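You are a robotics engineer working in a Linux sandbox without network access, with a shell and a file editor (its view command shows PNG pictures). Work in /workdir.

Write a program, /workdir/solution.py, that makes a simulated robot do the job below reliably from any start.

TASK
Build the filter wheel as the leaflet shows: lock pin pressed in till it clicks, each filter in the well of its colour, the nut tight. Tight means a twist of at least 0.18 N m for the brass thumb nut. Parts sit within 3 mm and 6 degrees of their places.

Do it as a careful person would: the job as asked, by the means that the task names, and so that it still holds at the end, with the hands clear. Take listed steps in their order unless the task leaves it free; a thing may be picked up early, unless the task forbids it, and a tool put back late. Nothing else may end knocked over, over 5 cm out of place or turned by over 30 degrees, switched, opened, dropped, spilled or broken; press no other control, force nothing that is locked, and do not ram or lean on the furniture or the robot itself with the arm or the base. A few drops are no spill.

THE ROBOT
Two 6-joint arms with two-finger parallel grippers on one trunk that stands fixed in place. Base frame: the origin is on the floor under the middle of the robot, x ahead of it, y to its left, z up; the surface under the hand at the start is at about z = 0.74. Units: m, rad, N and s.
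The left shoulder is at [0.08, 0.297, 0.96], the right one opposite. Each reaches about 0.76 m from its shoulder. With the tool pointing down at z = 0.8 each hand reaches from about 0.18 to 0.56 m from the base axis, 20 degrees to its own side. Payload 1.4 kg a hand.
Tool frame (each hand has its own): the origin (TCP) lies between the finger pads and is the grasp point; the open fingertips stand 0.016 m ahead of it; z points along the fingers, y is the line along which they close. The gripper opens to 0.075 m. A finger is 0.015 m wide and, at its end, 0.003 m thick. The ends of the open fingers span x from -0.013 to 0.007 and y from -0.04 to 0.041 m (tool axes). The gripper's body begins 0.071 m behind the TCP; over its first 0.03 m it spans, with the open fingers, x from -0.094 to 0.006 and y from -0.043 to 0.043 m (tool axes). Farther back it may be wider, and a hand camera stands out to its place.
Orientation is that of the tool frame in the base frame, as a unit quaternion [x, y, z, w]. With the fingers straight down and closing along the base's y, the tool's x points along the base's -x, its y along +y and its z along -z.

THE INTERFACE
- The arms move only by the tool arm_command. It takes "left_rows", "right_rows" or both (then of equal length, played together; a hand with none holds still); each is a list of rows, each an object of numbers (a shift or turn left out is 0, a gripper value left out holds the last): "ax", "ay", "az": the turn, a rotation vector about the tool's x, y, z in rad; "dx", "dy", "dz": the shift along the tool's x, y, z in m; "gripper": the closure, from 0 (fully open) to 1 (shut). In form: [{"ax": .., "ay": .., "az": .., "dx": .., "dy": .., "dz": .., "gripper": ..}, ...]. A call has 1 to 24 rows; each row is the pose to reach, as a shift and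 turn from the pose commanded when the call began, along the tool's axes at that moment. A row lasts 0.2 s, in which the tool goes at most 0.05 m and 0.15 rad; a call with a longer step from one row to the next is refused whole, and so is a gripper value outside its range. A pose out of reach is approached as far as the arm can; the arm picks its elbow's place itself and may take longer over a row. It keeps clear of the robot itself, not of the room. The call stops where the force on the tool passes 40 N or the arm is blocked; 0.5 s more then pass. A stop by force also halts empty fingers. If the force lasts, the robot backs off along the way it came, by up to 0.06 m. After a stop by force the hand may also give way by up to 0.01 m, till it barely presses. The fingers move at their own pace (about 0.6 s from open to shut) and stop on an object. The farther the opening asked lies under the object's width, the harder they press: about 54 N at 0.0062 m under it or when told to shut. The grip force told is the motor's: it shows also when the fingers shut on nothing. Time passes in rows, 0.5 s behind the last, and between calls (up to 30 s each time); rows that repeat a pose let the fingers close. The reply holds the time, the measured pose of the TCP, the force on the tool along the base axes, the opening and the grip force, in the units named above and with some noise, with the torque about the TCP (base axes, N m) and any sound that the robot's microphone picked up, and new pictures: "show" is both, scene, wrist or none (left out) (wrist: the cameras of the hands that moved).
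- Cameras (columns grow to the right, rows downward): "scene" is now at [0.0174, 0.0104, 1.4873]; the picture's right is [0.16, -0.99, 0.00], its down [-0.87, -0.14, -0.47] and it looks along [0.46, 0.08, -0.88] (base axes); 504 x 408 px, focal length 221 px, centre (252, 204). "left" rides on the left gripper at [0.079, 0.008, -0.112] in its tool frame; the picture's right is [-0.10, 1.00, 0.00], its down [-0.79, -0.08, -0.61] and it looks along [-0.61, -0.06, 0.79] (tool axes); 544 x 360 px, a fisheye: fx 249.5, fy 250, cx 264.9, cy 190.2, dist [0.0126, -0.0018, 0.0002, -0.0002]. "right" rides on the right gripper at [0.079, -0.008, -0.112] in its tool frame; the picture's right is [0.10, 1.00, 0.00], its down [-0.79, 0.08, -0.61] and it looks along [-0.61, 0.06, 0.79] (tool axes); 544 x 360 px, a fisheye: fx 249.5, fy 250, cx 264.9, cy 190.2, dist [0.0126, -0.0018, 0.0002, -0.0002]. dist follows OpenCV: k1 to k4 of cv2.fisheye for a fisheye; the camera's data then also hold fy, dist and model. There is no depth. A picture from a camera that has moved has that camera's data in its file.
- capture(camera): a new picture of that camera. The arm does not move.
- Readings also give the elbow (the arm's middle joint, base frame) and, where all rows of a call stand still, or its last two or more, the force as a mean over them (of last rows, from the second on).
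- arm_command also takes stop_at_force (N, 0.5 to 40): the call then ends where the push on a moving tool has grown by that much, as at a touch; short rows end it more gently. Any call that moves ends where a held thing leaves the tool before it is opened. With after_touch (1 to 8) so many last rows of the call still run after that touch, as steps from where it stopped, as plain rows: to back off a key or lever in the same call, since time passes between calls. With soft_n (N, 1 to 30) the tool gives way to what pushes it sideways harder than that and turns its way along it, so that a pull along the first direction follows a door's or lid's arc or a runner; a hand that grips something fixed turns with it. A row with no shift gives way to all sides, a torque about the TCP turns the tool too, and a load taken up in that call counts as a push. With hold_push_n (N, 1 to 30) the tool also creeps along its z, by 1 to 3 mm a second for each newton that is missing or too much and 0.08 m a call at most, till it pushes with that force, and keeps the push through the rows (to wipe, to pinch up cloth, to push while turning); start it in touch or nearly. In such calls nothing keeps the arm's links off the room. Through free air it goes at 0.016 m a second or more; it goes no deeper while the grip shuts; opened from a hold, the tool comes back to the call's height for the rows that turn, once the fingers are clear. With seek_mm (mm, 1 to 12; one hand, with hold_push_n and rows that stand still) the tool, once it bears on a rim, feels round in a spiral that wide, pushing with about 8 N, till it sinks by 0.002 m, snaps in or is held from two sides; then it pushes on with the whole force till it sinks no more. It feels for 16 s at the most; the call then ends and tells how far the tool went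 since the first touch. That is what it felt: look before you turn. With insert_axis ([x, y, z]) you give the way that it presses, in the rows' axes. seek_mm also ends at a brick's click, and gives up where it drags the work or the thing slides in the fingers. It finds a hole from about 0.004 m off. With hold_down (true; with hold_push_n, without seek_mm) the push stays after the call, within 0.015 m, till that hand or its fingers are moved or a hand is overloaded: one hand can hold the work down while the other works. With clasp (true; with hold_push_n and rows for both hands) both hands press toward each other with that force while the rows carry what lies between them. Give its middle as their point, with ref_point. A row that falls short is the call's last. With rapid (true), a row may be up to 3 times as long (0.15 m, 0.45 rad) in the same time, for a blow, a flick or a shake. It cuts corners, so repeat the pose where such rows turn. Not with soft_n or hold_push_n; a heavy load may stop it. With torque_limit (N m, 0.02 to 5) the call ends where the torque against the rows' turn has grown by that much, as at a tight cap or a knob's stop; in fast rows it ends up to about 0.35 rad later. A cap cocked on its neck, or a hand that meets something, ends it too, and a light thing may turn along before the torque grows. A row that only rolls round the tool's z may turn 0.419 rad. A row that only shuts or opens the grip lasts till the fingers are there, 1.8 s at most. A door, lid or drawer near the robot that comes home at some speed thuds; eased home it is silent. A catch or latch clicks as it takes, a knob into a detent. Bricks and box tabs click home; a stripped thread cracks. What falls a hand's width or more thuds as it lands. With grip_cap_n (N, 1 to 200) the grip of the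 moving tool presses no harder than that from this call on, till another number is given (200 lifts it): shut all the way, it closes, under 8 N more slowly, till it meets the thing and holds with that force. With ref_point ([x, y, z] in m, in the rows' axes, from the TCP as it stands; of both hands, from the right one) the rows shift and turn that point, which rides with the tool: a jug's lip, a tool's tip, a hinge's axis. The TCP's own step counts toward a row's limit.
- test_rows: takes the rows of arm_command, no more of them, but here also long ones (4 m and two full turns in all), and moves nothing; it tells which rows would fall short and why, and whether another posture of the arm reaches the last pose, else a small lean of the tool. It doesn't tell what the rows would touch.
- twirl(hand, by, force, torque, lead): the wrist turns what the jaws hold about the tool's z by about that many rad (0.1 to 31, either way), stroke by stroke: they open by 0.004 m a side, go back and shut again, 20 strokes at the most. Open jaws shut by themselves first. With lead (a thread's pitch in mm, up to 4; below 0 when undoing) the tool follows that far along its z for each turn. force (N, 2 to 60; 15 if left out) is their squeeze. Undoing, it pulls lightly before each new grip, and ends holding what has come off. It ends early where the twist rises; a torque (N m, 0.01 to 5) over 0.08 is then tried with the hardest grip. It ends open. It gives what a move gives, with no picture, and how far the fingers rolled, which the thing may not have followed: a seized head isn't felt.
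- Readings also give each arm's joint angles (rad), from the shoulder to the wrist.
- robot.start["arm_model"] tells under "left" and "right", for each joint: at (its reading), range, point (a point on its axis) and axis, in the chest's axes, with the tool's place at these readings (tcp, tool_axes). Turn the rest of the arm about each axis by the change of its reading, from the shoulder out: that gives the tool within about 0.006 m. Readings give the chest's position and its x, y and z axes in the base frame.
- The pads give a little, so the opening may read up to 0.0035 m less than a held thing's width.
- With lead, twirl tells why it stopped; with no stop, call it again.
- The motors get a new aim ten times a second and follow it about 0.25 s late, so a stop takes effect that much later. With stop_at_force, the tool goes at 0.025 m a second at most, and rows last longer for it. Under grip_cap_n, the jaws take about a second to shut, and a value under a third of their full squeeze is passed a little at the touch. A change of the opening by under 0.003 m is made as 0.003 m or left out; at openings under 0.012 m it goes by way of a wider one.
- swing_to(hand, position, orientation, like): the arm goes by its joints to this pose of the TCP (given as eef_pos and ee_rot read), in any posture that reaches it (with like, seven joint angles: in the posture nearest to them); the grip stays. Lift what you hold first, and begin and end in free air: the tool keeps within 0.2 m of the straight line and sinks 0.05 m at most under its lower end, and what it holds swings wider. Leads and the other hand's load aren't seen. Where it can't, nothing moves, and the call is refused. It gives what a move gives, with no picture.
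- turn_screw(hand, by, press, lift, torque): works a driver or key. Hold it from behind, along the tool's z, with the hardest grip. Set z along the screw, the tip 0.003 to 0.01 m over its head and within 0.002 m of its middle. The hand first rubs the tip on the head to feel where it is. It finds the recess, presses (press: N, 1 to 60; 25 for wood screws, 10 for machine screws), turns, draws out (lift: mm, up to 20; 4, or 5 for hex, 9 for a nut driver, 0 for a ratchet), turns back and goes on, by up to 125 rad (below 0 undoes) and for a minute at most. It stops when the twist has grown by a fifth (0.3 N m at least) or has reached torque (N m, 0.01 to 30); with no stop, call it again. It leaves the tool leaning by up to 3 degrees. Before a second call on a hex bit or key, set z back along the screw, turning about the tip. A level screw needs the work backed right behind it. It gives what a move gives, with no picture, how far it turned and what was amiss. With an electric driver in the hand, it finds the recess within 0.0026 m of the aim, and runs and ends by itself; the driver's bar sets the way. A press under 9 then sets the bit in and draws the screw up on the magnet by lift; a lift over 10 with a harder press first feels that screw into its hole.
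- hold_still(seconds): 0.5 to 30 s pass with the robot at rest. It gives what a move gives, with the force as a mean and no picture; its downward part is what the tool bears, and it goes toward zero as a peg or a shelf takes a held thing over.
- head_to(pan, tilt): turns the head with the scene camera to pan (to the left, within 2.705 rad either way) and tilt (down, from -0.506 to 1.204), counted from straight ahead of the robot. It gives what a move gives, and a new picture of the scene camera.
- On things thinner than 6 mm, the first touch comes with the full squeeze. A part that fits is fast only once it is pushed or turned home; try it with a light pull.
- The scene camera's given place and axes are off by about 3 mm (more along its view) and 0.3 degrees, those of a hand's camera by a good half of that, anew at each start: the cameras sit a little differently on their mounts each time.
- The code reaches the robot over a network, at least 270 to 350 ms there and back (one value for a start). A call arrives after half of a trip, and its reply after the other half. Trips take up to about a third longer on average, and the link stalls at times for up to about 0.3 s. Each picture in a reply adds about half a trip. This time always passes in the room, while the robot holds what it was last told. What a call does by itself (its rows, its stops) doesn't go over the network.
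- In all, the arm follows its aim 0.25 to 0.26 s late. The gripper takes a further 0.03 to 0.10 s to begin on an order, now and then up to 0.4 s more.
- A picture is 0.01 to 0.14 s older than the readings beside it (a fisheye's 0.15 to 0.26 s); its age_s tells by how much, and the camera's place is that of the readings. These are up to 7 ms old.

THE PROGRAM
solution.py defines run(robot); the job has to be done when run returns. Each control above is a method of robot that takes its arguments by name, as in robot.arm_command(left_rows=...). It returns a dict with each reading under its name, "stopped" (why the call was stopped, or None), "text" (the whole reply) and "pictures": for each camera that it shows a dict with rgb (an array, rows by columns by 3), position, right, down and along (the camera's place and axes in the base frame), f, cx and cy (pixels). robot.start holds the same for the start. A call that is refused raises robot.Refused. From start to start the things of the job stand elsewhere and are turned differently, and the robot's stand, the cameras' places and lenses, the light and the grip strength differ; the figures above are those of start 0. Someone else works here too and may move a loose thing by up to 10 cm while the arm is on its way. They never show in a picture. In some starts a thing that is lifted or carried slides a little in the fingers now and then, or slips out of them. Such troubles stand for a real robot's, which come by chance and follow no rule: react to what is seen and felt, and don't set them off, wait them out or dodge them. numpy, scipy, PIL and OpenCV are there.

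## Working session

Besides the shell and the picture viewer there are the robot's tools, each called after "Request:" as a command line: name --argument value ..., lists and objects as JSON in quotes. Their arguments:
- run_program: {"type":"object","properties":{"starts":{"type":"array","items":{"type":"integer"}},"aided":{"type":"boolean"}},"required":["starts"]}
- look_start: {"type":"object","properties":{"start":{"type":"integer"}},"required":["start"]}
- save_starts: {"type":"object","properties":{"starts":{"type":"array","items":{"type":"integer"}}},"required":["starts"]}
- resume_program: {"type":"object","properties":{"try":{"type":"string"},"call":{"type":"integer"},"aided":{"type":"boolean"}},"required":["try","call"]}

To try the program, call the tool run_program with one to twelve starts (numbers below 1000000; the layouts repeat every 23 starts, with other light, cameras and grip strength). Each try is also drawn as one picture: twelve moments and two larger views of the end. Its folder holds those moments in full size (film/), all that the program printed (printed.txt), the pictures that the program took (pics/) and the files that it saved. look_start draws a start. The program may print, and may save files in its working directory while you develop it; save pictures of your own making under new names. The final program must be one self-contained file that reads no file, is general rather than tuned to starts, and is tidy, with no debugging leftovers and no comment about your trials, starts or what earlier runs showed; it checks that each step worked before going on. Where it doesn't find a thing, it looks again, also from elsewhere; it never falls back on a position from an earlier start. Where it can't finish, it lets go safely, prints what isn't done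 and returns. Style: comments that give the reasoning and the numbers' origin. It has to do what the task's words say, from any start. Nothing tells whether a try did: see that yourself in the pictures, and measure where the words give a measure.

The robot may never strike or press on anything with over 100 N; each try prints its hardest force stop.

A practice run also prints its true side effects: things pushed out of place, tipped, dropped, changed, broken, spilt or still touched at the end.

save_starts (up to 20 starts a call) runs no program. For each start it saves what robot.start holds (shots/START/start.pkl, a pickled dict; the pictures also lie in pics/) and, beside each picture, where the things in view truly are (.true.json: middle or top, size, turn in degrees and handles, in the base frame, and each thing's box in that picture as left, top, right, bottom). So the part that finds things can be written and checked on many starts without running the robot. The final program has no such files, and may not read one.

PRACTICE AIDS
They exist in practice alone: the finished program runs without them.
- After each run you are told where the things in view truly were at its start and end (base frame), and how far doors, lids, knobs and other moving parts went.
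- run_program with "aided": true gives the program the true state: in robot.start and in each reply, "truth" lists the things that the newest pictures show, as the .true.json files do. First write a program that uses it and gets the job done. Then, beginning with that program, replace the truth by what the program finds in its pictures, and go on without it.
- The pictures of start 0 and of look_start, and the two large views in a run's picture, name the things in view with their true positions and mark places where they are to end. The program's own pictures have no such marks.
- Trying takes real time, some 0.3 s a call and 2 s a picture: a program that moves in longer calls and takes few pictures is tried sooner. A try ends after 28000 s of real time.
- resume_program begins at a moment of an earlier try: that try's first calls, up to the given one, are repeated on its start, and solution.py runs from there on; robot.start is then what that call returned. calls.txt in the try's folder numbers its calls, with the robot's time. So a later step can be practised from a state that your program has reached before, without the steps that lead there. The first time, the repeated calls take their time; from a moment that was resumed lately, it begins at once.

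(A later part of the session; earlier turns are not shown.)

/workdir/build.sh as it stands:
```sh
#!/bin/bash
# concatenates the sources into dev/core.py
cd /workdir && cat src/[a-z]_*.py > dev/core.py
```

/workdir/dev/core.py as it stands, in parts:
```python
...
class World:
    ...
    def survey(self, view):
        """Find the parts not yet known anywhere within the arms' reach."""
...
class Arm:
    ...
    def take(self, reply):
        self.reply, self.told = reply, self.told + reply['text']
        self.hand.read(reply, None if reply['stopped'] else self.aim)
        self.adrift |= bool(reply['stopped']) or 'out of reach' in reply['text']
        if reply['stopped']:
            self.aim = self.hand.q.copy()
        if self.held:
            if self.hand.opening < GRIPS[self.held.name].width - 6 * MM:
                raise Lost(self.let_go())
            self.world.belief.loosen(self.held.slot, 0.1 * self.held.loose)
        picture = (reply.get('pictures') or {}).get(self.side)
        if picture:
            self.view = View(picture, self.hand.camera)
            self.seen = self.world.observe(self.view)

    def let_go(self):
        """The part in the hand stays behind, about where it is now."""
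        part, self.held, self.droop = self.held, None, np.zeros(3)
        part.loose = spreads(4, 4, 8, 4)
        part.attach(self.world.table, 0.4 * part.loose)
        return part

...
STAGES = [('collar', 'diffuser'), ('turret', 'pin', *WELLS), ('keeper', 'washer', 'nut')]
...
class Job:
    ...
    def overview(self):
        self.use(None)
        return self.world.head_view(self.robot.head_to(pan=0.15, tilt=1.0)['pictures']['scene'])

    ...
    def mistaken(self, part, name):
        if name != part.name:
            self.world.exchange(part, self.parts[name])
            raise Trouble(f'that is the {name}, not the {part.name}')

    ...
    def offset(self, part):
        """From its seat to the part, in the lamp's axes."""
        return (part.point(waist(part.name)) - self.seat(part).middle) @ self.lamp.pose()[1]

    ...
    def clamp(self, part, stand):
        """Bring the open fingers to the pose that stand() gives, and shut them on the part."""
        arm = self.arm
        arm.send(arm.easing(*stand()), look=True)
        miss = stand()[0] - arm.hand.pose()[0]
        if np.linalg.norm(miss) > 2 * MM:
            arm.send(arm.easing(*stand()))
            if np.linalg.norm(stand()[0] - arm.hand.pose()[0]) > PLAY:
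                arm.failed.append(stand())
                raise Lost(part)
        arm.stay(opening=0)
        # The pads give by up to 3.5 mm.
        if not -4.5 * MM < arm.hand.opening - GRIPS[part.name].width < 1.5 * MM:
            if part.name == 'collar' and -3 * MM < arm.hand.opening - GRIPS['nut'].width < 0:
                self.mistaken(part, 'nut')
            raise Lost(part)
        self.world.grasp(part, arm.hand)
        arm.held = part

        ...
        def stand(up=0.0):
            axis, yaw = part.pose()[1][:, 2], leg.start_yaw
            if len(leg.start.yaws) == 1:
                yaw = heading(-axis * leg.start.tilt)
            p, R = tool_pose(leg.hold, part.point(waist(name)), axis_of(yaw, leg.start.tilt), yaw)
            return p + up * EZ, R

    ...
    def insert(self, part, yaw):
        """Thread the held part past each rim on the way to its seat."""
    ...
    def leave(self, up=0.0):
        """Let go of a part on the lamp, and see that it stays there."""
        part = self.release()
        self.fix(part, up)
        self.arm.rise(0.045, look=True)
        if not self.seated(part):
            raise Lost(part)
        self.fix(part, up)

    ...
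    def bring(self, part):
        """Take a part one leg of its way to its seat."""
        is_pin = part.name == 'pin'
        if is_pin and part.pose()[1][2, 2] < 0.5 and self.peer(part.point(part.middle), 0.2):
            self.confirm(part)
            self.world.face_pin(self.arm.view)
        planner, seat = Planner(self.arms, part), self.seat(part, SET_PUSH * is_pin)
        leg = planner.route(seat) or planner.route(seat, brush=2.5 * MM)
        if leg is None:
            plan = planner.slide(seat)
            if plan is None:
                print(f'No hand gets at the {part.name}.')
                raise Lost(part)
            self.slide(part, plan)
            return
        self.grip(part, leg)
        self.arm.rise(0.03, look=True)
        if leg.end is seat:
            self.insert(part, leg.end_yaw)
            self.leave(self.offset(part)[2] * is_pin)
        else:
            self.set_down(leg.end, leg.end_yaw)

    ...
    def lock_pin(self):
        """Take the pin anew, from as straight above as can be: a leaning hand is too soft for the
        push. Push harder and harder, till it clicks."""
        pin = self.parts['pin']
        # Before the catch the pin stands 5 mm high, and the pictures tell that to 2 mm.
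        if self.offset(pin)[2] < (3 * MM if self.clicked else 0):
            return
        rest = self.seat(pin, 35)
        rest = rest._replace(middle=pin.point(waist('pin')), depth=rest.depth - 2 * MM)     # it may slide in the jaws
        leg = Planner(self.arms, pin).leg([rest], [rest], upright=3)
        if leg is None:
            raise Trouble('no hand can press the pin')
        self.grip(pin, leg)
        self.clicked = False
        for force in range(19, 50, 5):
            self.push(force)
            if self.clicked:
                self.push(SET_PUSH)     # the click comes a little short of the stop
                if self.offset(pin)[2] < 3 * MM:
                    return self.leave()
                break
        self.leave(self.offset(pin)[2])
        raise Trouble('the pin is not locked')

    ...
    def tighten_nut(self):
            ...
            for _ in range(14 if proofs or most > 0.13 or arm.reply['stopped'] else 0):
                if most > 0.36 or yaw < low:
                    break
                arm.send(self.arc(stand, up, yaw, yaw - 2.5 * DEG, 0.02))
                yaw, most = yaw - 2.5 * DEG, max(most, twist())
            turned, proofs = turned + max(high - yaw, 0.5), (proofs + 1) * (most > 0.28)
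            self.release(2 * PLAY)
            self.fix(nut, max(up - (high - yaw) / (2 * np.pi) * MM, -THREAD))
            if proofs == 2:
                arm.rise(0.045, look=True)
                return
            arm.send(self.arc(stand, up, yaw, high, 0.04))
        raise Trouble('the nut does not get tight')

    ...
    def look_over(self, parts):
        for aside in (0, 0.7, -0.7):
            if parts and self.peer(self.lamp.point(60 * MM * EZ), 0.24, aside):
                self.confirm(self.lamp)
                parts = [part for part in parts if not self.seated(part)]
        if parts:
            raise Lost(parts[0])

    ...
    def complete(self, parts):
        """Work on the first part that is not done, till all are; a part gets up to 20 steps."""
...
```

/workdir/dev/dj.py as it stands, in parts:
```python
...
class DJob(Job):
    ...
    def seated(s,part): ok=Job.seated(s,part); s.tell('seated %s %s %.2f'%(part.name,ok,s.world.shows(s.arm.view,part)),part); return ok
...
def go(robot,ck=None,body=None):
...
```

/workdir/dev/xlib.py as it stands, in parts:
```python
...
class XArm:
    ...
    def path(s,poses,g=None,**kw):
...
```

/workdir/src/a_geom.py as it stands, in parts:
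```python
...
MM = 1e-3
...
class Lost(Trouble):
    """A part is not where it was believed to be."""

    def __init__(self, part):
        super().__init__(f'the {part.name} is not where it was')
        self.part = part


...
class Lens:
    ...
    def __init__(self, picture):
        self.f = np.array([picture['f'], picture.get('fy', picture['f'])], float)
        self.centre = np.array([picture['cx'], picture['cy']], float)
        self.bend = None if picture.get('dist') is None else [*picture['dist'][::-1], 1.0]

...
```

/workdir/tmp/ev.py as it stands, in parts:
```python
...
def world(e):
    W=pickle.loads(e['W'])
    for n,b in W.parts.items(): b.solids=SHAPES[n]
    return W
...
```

View /workdir/tmp/a.png

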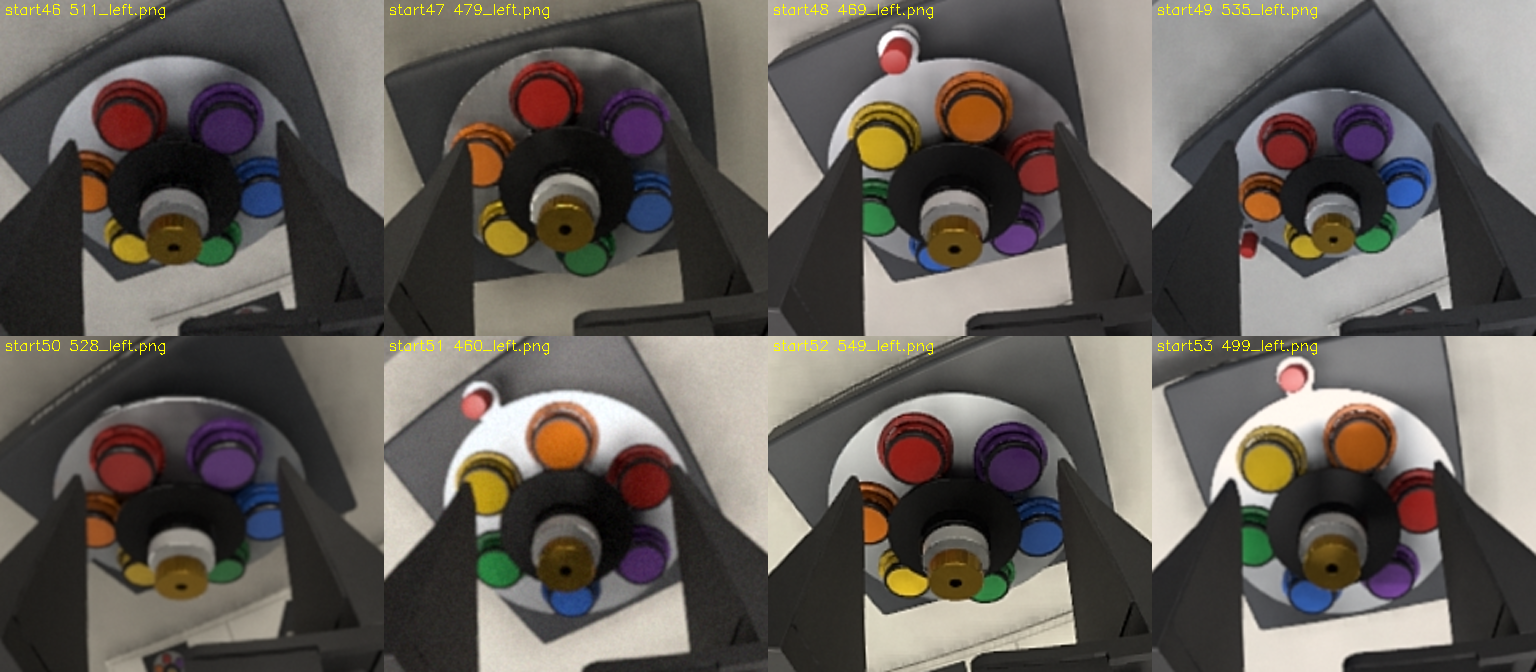

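```bash
cd /workdir && cat runs/040_start46/pics/511_left.json | head -c 900; echo; cat > tmp/last2.py <<'E'
import sys,glob,cv2,numpy as np,json
ims=[]
for s in sys.argv[2:]:
    d='/workdir/runs/%s_start%s'%(sys.argv[1],s)
    im=cv2.imread(sorted(glob.glob(d+'/film/11_*'))[0])
    hsv=cv2.cvtColor(im,cv2.COLOR_BGR2HSV); m=((hsv[...,0]>125)&(hsv[...,0]<150)&(hsv[...,1]>100)&(hsv[...,2]>50)); m[:100]=0; m[300:]=0
    y,x=np.nonzero(m); y,x=int(np.percentile(y,70)),int(np.median(x))
    im=cv2.resize(im[y-35:y+25,x-20:x+50],None,fx=5.5,fy=5.5,interpolation=cv2.INTER_CUBIC); cv2.putText(im,s,(4,14),0,.5,(0,255,255),1); ims.append(im)
cv2.imwrite('/workdir/tmp/a.png',np.hstack(ims))
E
python tmp/last2.py 040 46 47 50 52
```

```text
{"position": [0.3309, 0.2044, 0.9903], "right": [0.4557, 0.8899, 0.0232], "down": [0.7077, -0.3779, 0.597], "along": [0.5399, -0.2557, -0.8019], "f": 249.5, "cx": 264.9, "cy": 190.2, "fy": 250.0, "dist": [0.0126, -0.0018, 0.0002, -0.0002], "model": "fisheye", "age_s": 0.221}
```

View /workdir/tmp/a.png

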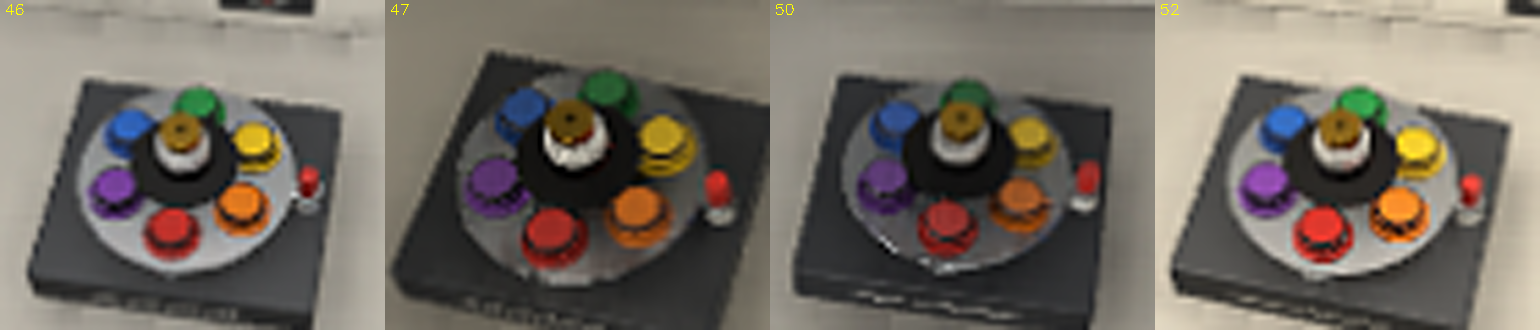

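```bash
cd /workdir && cp solution.py tmp/sol_040.py && python - <<'E'
import sys; sys.path.insert(0,'/workdir/tmp'); from ed import *
sub('a_geom','''    def __init__(self, part):
        super().__init__(f'the {part.name} is not where it was')''','''    def __init__(self, part, how='is not where it was'):
        super().__init__(f'the {part.name} {how}')''')
sub('d_arm',"raise Lost(self.let_go())","raise Lost(self.let_go(), 'has slipped from the fingers')")
sub('f_job','''                arm.failed.append(stand())
                raise Lost(part)''','''                arm.failed.append(stand())
                raise Lost(part, 'does not come between the fingers')''')
sub('f_job','''                self.mistaken(part, 'nut')
            raise Lost(part)''','''                self.mistaken(part, 'nut')
            raise Lost(part, 'is not in the grip')''')
sub('f_job','''        if not self.seated(part):
            raise Lost(part)''','''        if not self.seated(part):
            raise Lost(part, 'is not seen in its seat')''')
sub('f_job','''                print(f'No hand gets at the {part.name}.')
                raise Lost(part)''','''                raise Lost(part, 'lies where no hand gets at it')''')
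sub('f_job',"raise Lost(parts[0])","raise Lost(parts[0], 'is not seen in its seat')")
sub('f_job','''                if self.offset(pin)[2] < 3 * MM:
                    return self.leave()''','''                if self.offset(pin)[2] < 3 * MM:
                    print(f'The pin has clicked, under a push of {force} N.')
                    return self.leave()''')
sub('f_job','''            if proofs == 2:
''','''            if proofs == 2:
                print(f'The nut is tight: the wrist reads {most:.2f} N m.')
''')
E
./build.sh; cat > solution.py <<'E'
import sys; sys.path.insert(0,'/workdir/dev')
from dj import *
def first(job,R):
    job.world.survey(job.overview()); job.complete([job.parts[n] for n in STAGES[0]])
def run(robot): go(robot,body=first)
E
sed -i 's/if s.arm.seen.get(part.name,1)<.7: R.say(.  confirm #%d.%R.n,part.name,.%.2f.%s.arm.seen.get(part.name,-1),err(part))/sh=s.world.shows(s.arm.view,part) if part is not s.lamp else 1\n        if s.arm.seen.get(part.name,1)<.7 or sh<.55: R.say("  confirm #%d"%R.n,part.name,"%.2f shows %.2f"%(s.arm.seen.get(part.name,-1),sh),err(part))/' dev/dj.py; grep -n -A4 'def confirm' dev/dj.py; grep -n "way\[" dev/dj.py
```

```text
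28:    def confirm(s,part):
29-        sh=s.world.shows(s.arm.view,part) if part is not s.lamp else 1
30-        if s.arm.seen.get(part.name,1)<.7 or sh<.55: R.say("  confirm #%d"%R.n,part.name,"%.2f shows %.2f"%(s.arm.seen.get(part.name,-1),sh),err(part))
31-        Job.confirm(s,part)
32-    def grip(s,part,leg):
42:    def slide(s,part,way): R.say(' SLIDE',way[0].side,way[2]*1e3,way[3],R.T.get(part.name)); Job.slide(s,part,way); R.say('  slid',err(part),R.T.get(part.name))
```

Request:
run_program --starts '[47,48,52]' --aided true

```text
start 47: the program ran to its end; ended at 159 s after 46 calls; force stops 0; side effects: none; picture: runs/041_start47/film.png
truly, at the start (base frame, m): filter viewer lamp middle [0.438, 0.213, 0.792], turned -95.0 degrees; opal diffuser middle [0.27, 0.183, 0.746], turned -63.0 degrees; brass collar middle [0.309, 0.366, 0.747], turned -36.0 degrees; filter turret middle [0.483, 0.491, 0.757], turned 67.0 degrees; red filter cell middle [0.595, 0.216, 0.748], turned 74.0 degrees; orange filter cell middle [0.551, -0.207, 0.748], turned -45.0 degrees; yellow filter cell middle [0.451, -0.075, 0.748], turned 27.0 degrees; green filter cell middle [0.431, -0.193, 0.748], turned -157.0 degrees; blue filter cell middle [0.285, -0.097, 0.748], turned 112.0 degrees; purple filter cell middle [0.558, 0.018, 0.748], turned -178.0 degrees; keeper ring middle [0.363, 0.014, 0.747], turned -66.0 degrees; thick washer middle [0.264, -0.02, 0.745], turned -53.0 degrees; brass thumb nut middle [0.352, -0.115, 0.747], turned 110.0 degrees; lock pin middle [0.287, 0.434, 0.747], turned 34.0 degrees; pin holder middle [0.325, 0.525, 0.75], turned -90.0 degrees
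truly, at the end (base frame, m): filter viewer lamp middle [0.438, 0.213, 0.792], turned -95.0 degrees; opal diffuser middle [0.387, 0.219, 0.784], turned -32.0 degrees; brass collar middle [0.438, 0.214, 0.785], turned -55.0 degrees; filter turret middle [0.483, 0.491, 0.757], turned 67.0 degrees; red filter cell middle [0.595, 0.216, 0.748], turned 74.0 degrees; orange filter cell middle [0.551, -0.207, 0.748], turned -45.0 degrees; yellow filter cell middle [0.451, -0.075, 0.748], turned 27.0 degrees; green filter cell middle [0.431, -0.193, 0.748], turned -157.0 degrees; blue filter cell middle [0.285, -0.097, 0.748], turned 112.0 degrees; purple filter cell middle [0.558, 0.018, 0.748], turned -178.0 degrees; keeper ring middle [0.363, 0.014, 0.747], turned -66.0 degrees; thick washer middle [0.264, -0.02, 0.745], turned -53.0 degrees; brass thumb nut middle [0.352, -0.115, 0.747], turned 110.0 degrees; lock pin middle [0.287, 0.434, 0.747], turned 34.0 degrees; pin holder middle [0.325, 0.525, 0.75], turned -90.0 degrees; leaflet middle [0.745, 0.184, 0.873], turned -92.0 degrees
ok 2

start 48: the program ran to its end; ended at 136 s after 38 calls; force stops 0; side effects: none; picture: runs/041_start48/film.png
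truly, at the start (base frame, m): filter viewer lamp middle [0.469, 0.117, 0.792], turned 169.0 degrees; opal diffuser middle [0.354, 0.337, 0.746], turned 56.0 degrees; brass collar middle [0.464, 0.552, 0.747], turned -87.0 degrees; filter turret middle [0.53, 0.427, 0.757], turned 15.0 degrees; red filter cell middle [0.415, -0.052, 0.748], turned -152.0 degrees; orange filter cell middle [0.476, -0.035, 0.748], turned -92.0 degrees; yellow filter cell middle [0.568, -0.081, 0.748], turned -156.0 degrees; green filter cell middle [0.387, -0.133, 0.748], turned 177.0 degrees; blue filter cell middle [0.461, -0.112, 0.748], turned 121.0 degrees; purple filter cell middle [0.676, -0.091, 0.748], turned -174.0 degrees; keeper ring middle [0.521, -0.343, 0.747], turned 155.0 degrees; thick washer middle [0.353, -0.21, 0.745], turned 20.0 degrees; brass thumb nut middle [0.48, -0.251, 0.747], turned 30.0 degrees; lock pin middle [0.339, 0.266, 0.747], turned -160.0 degrees; pin holder middle [0.375, 0.475, 0.75], turned -90.0 degrees
truly, at the end (base frame, m): filter viewer lamp middle [0.469, 0.117, 0.792], turned 169.0 degrees; opal diffuser middle [0.48, 0.167, 0.784], turned 75.0 degrees; brass collar middle [0.47, 0.116, 0.785], turned -136.0 degrees; filter turret middle [0.53, 0.427, 0.757], turned 15.0 degrees; red filter cell middle [0.415, -0.052, 0.748], turned -152.0 degrees; orange filter cell middle [0.476, -0.035, 0.748], turned -92.0 degrees; yellow filter cell middle [0.568, -0.081, 0.748], turned -156.0 degrees; green filter cell middle [0.387, -0.133, 0.748], turned 177.0 degrees; blue filter cell middle [0.461, -0.112, 0.748], turned 121.0 degrees; purple filter cell middle [0.676, -0.091, 0.748], turned -174.0 degrees; keeper ring middle [0.521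, -0.343, 0.747], turned 155.0 degrees; thick washer middle [0.353, -0.21, 0.745], turned 20.0 degrees; brass thumb nut middle [0.48, -0.251, 0.747], turned 30.0 degrees; lock pin middle [0.339, 0.266, 0.747], turned -160.0 degrees; pin holder middle [0.375, 0.475, 0.75], turned -90.0 degrees; leaflet middle [0.79, 0.204, 0.873], turned -81.0 degrees
ok 2

start 52: the program ran to its end; ended at 149 s after 43 calls; force stops 0; side effects: none; picture: runs/041_start52/film.png
truly, at the start (base frame, m): filter viewer lamp middle [0.522, 0.1, 0.792], turned -95.0 degrees; opal diffuser middle [0.379, -0.007, 0.746], turned -31.0 degrees; brass collar middle [0.495, 0.544, 0.747], turned -48.0 degrees; filter turret middle [0.595, 0.323, 0.757], turned -6.0 degrees; red filter cell middle [0.523, -0.219, 0.748], turned -164.0 degrees; orange filter cell middle [0.409, -0.19, 0.748], turned 179.0 degrees; yellow filter cell middle [0.54, -0.126, 0.748], turned 150.0 degrees; green filter cell middle [0.515, -0.071, 0.748], turned 175.0 degrees; blue filter cell middle [0.558, -0.303, 0.748], turned -69.0 degrees; purple filter cell middle [0.401, -0.247, 0.748], turned -41.0 degrees; keeper ring middle [0.37, -0.099, 0.747], turned 72.0 degrees; thick washer middle [0.665, -0.203, 0.745], turned -104.0 degrees; brass thumb nut middle [0.596, -0.148, 0.747], turned 160.0 degrees; lock pin middle [0.408, 0.324, 0.747], turned 136.0 degrees
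truly, at the end (base frame, m): filter viewer lamp middle [0.522, 0.1, 0.792], turned -95.0 degrees; opal diffuser middle [0.471, 0.106, 0.784], turned -1.0 degrees; brass collar middle [0.522, 0.102, 0.785], turned -97.0 degrees; filter turret middle [0.595, 0.323, 0.757], turned -6.0 degrees; red filter cell middle [0.523, -0.219, 0.748], turned -164.0 degrees; orange filter cell middle [0.409, -0.19, 0.748], turned 179.0 degrees; yellow filter cell middle [0.54, -0.126, 0.748], turned 150.0 degrees; green filter cell middle [0.515, -0.071, 0.748], turned 175.0 degrees; blue filter cell middle [0.558, -0.303, 0.748], turned -69.0 degrees; purple filter cell middle [0.401, -0.247, 0.748], turned -41.0 degrees; keeper ring middle [0.37, -0.099, 0.747], turned 72.0 degrees; thick washer middle [0.665, -0.203, 0.745], turned -104.0 degrees; brass thumb nut middle [0.596, -0.148, 0.747], turned 160.0 degrees; lock pin middle [0.408, 0.324, 0.747], turned 136.0 degrees; pin holder middle [0.425, 0.425, 0.75], turned -90.0 degrees; leaflet middle [0.816, 0.069, 0.873], turned -89.0 degrees
ok 2
```

```bash
cd /workdir && cp dev/core.py solution.py; for s in 47 48 52; do echo == $s; grep -v -E '^  #[0-9]+ ' runs/041_start$s/log.txt | cut -c1-170; done
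```

```text
== 47
STEP collar #3 err [5. 1. 1.]
 grip left merit 2.3 tilt 0>0 to [0.44 0.22 0.79]
  held #9 lean -0 open 22.0 agr 0.64 err [4.  1.4 0.1] tilt 2 true 0
  above #13 bel [ 0.4 -0.9 75. ] t0 true [ 1.1 -1.1 75. ] t2 agr 0.55 lamp 0.90
  lower #14 bel [-0.5  0.1 53.7] t0 true [ 0.  -0.2 54. ] t3 agr 0.55 lamp 0.91
  above #15 bel [-0.6  1.1 57.9] t0 true [-0.1  0.8 58. ] t2 agr 0.54 lamp 0.90
  lower #16 bel [-0.3  0.2 37.8] t0 true [ 0.  -0.2 38. ] t3 agr 0.56 lamp 0.90
  above #16 bel [-0.3  0.2 37.8] t0 true [ 0.  -0.2 38. ] t3 agr 0.56 lamp 0.90
  lower #17 bel [-0.1 -0.2  0.4] t0 true [ 1.  -0.1  0. ] t2 agr 0.54 lamp 0.88
  seated collar True 0.57 #20 bel [-0.4 -0.2 -0.1] t0 true [ 1.  -0.1  0. ] t0 agr 0.62 lamp 0.89
STEP diffuser #20 err [  -4. -203.    0.]
 grip left merit 2.4 tilt 0>0 to [0.39 0.22 0.78]
  confirm #23 diffuser 0.68 shows 0.65 [  -3.6 -201.9   -0. ]
>> Setback: that is the washer, not the diffuser
RECOVER #23 that is the washer, not the diffuser
STEP diffuser #28 err [1. 0. 0.]
 grip left merit 2.4 tilt 0>0 to [0.39 0.22 0.78]
  held #34 lean -0 open 34.8 agr 0.77 err [-0.5  0.7 -0.1] tilt 0 true 0
  above #39 bel [-0.6 -0.2 11.6] t0 true [ 0.5  0.7 12. ] t0 agr 0.91 lamp 0.88
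  lower #40 bel [-0.1 -0.3  1.1] t0 true [0.5 0.7 1. ] t0 agr 0.91 lamp 0.87
  seated diffuser True 0.29 #43 bel [-0.3  0.1  0. ] t0 true [0.5 0.7 0. ] t0 agr 0.85 lamp 0.90
  seated collar True 0.66 #45 bel [ 0.1 -0.1 -0.5] t0 true [ 1.  -0.1  0. ] t0 agr 0.70 lamp 0.90
  seated diffuser True 0.26 #45 bel [0.  0.1 0. ] t0 true [0.5 0.7 0. ] t0 agr 0.84 lamp 0.90
END ok done 2 calls 46 real 212 | col [ 1.  -0.1  0. ] t0 dif [0.5 0.7 0. ] t0 tur [-269.4   17.5  -52. ] t0 pin [-293.  -169.7  -51.5] t90 pur [230.8 162.5 -56.2] t0 blu
== 48
STEP collar #3 err [-10.   5.  -0.]
 grip left merit 2.2 tilt 0>0 to [0.46 0.12 0.78]
  held #9 lean 10 open 22.6 agr 0.71 err [-9.3  4.7 -0.7] tilt 1 true 0
  above #13 bel [ 0.3  0.9 74.6] t0 true [ 0.8  0.8 76. ] t2 agr 0.66 lamp 0.88
  lower #14 bel [ 1.7 -0.7 55.9] t1 true [ 2.2 -1.  57. ] t2 agr 0.65 lamp 0.88
  above #15 bel [ 0.8 -0.4 56.3] t0 true [ 1.  -0.2 57. ] t2 agr 0.66 lamp 0.88
  lower #16 bel [-0.2  0.3 37.4] t0 true [-0.2  0.6 38. ] t2 agr 0.55 lamp 0.86
  above #16 bel [-0.2  0.3 37.4] t0 true [-0.2  0.6 38. ] t2 agr 0.55 lamp 0.86
  lower #17 bel [-0.2  0.4 -0.6] t0 true [0.8 0.8 0. ] t1 agr 0.57 lamp 0.86
  seated collar True 0.66 #20 bel [ 0.4  0.  -0.2] t0 true [0.8 0.8 0. ] t0 agr 0.71 lamp 0.86
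STEP diffuser #20 err [-9.  3. -1.]
 grip left merit 2.3 tilt 0>0 to [0.47 0.17 0.78]
  held #27 lean 0 open 34.7 agr 0.77 err [-9.7  4.4 -0.9] tilt 0 true 0
  above #31 bel [-0.2  0.8 13.1] t1 true [-0.2  0.6 13. ] t0 agr 0.89 lamp 0.80
  lower #32 bel [-0.2 -0.   1.7] t0 true [-0.2  0.6  2. ] t1 agr 0.89 lamp 0.78
  seated diffuser True 0.30 #35 bel [ 0.5  0.5 -0.3] t0 true [0.7 0.8 0. ] t0 agr 0.91 lamp 0.85
  seated collar True 0.69 #37 bel [ 0.1  0.2 -0.6] t0 true [0.8 0.8 0. ] t0 agr 0.74 lamp 0.89
  seated diffuser True 0.27 #37 bel [ 0.6  0.3 -0.4] t0 true [0.7 0.8 0. ] t0 agr 0.89 lamp 0.89
END ok done 2 calls 38 real 176 | col [0.8 0.8 0. ] t0 dif [0.7 0.8 0. ] t0 tur [  10.3 -311.6  -52. ] t0 pin [  70.  -121.5  -51.5] t90 pur [-195.9  190.7  -56.2] t0 blu
== 52
STEP collar #3 err [1. 3. 1.]
 grip left merit 2.0 tilt 0>0 to [0.52 0.1  0.79]
  held #10 lean 20 open 22.3 agr 0.75 err [2.1 3.6 0.4] tilt 1 true 0
  above #16 bel [-0.1  0.6 77.4] t0 true [-0.1  0.8 77. ] t1 agr 0.75 lamp 0.87
  lower #17 bel [-0.5 -2.3 54.1] t1 true [-0.8 -2.3 54. ] t0 agr 0.77 lamp 0.90
  above #18 bel [ 0.5  0.6 56.8] t0 true [ 1.  -0.1 57. ] t2 agr 0.78 lamp 0.90
  lower #19 bel [ 0.1  0.  36.3] t0 true [ 0.  -0.2 37. ] t1 agr 0.66 lamp 0.88
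  above #19 bel [ 0.1  0.  36.3] t0 true [ 0.  -0.2 37. ] t1 agr 0.66 lamp 0.88
  lower #20 bel [-0.2 -0.1 -0.4] t1 true [ 0.  -0.2  0. ] t1 agr 0.59 lamp 0.86
  seated collar True 0.70 #23 bel [-0.2 -0.5 -0.5] t0 true [ 0.  -0.2  0. ] t0 agr 0.70 lamp 0.88
STEP diffuser #23 err [-0.  3. -0.]
 grip left merit 2.2 tilt 0>0 to [0.47 0.11 0.78]
  held #30 lean 10 open 34.5 agr 0.70 err [-1.2  2.8 -0.5] tilt 1 true 0
  above #36 bel [ 0.4  0.4 11.6] t0 true [ 1.5  0.8 12. ] t1 agr 0.85 lamp 0.86
  lower #37 bel [-0.1 -1.   1.2] t0 true [ 0.6 -0.3  2. ] t1 agr 0.92 lamp 0.87
  seated diffuser True 0.31 #40 bel [ 0.  -0.4 -0.2] t0 true [0.5 0.7 0. ] t0 agr 0.92 lamp 0.89
  seated collar True 0.61 #42 bel [-0.2 -0.4 -0.4] t0 true [ 0.  -0.2  0. ] t0 agr 0.67 lamp 0.89
  seated diffuser True 0.29 #42 bel [-0.1 -0.3 -0.2] t0 true [0.5 0.7 0. ] t0 agr 0.92 lamp 0.89
END ok done 2 calls 43 real 205 | col [ 0.  -0.2  0. ] t0 dif [0.5 0.7 0. ] t0 tur [-226.7   43.3  -52. ] t0 pin [-299.2 -133.1  -51.5] t90 pur [403.3 -64.3 -56.2] t0 blu
```

```bash
cd /workdir && cat > tmp/sheet.py <<'E'
import sys,glob,cv2,numpy as np
# sheet.py RUN first last [step] : contact sheet of pictures numbered first..last
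rows=[]
a=sys.argv[1:]
while a:
    run,lo,hi=a[:3]; a=a[3:]
    fs=sorted(glob.glob('/workdir/runs/%s/pics/*.png'%run),key=lambda p:int(p.split('/')[-1].split('_')[0]))
    fs=[f for f in fs if int(lo)<=int(f.split('/')[-1].split('_')[0])<=int(hi)]
    for f in fs:
        im=cv2.imread(f); im=im[60:300,70:430] if 'scene' in f else im[40:340,45:495]
        im=cv2.resize(im,(258,172),interpolation=cv2.INTER_AREA); cv2.putText(im,run.split('start')[1]+' '+f.split('/')[-1][:-4],(3,12),0,.42,(0,255,255),1); rows.append(im)
    while len(rows)%6: rows.append(0*rows[0])
cv2.imwrite('/workdir/tmp/a.png',np.vstack([np.hstack(rows[i:i+6]) for i in range(0,len(rows),6)]))
E
python tmp/sheet.py 040_start47 22 46 040_start52 26 50
```

```text
(no output)
```

View /workdir/tmp/a.png

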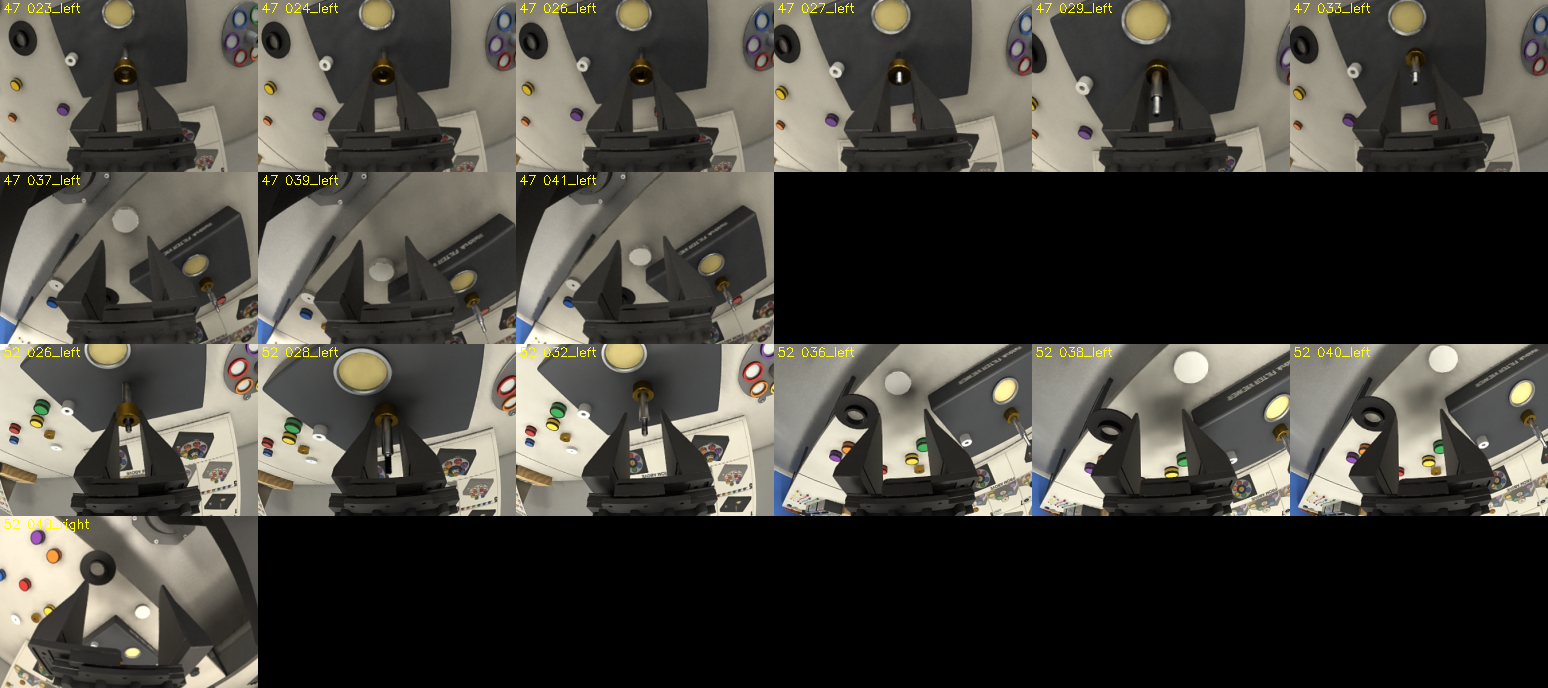

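```bash
cd /workdir && ./build.sh && cp dev/core.py solution.py && python -c "import solution" && awk 'length>120' solution.py | wc -l
```

```text
0
```

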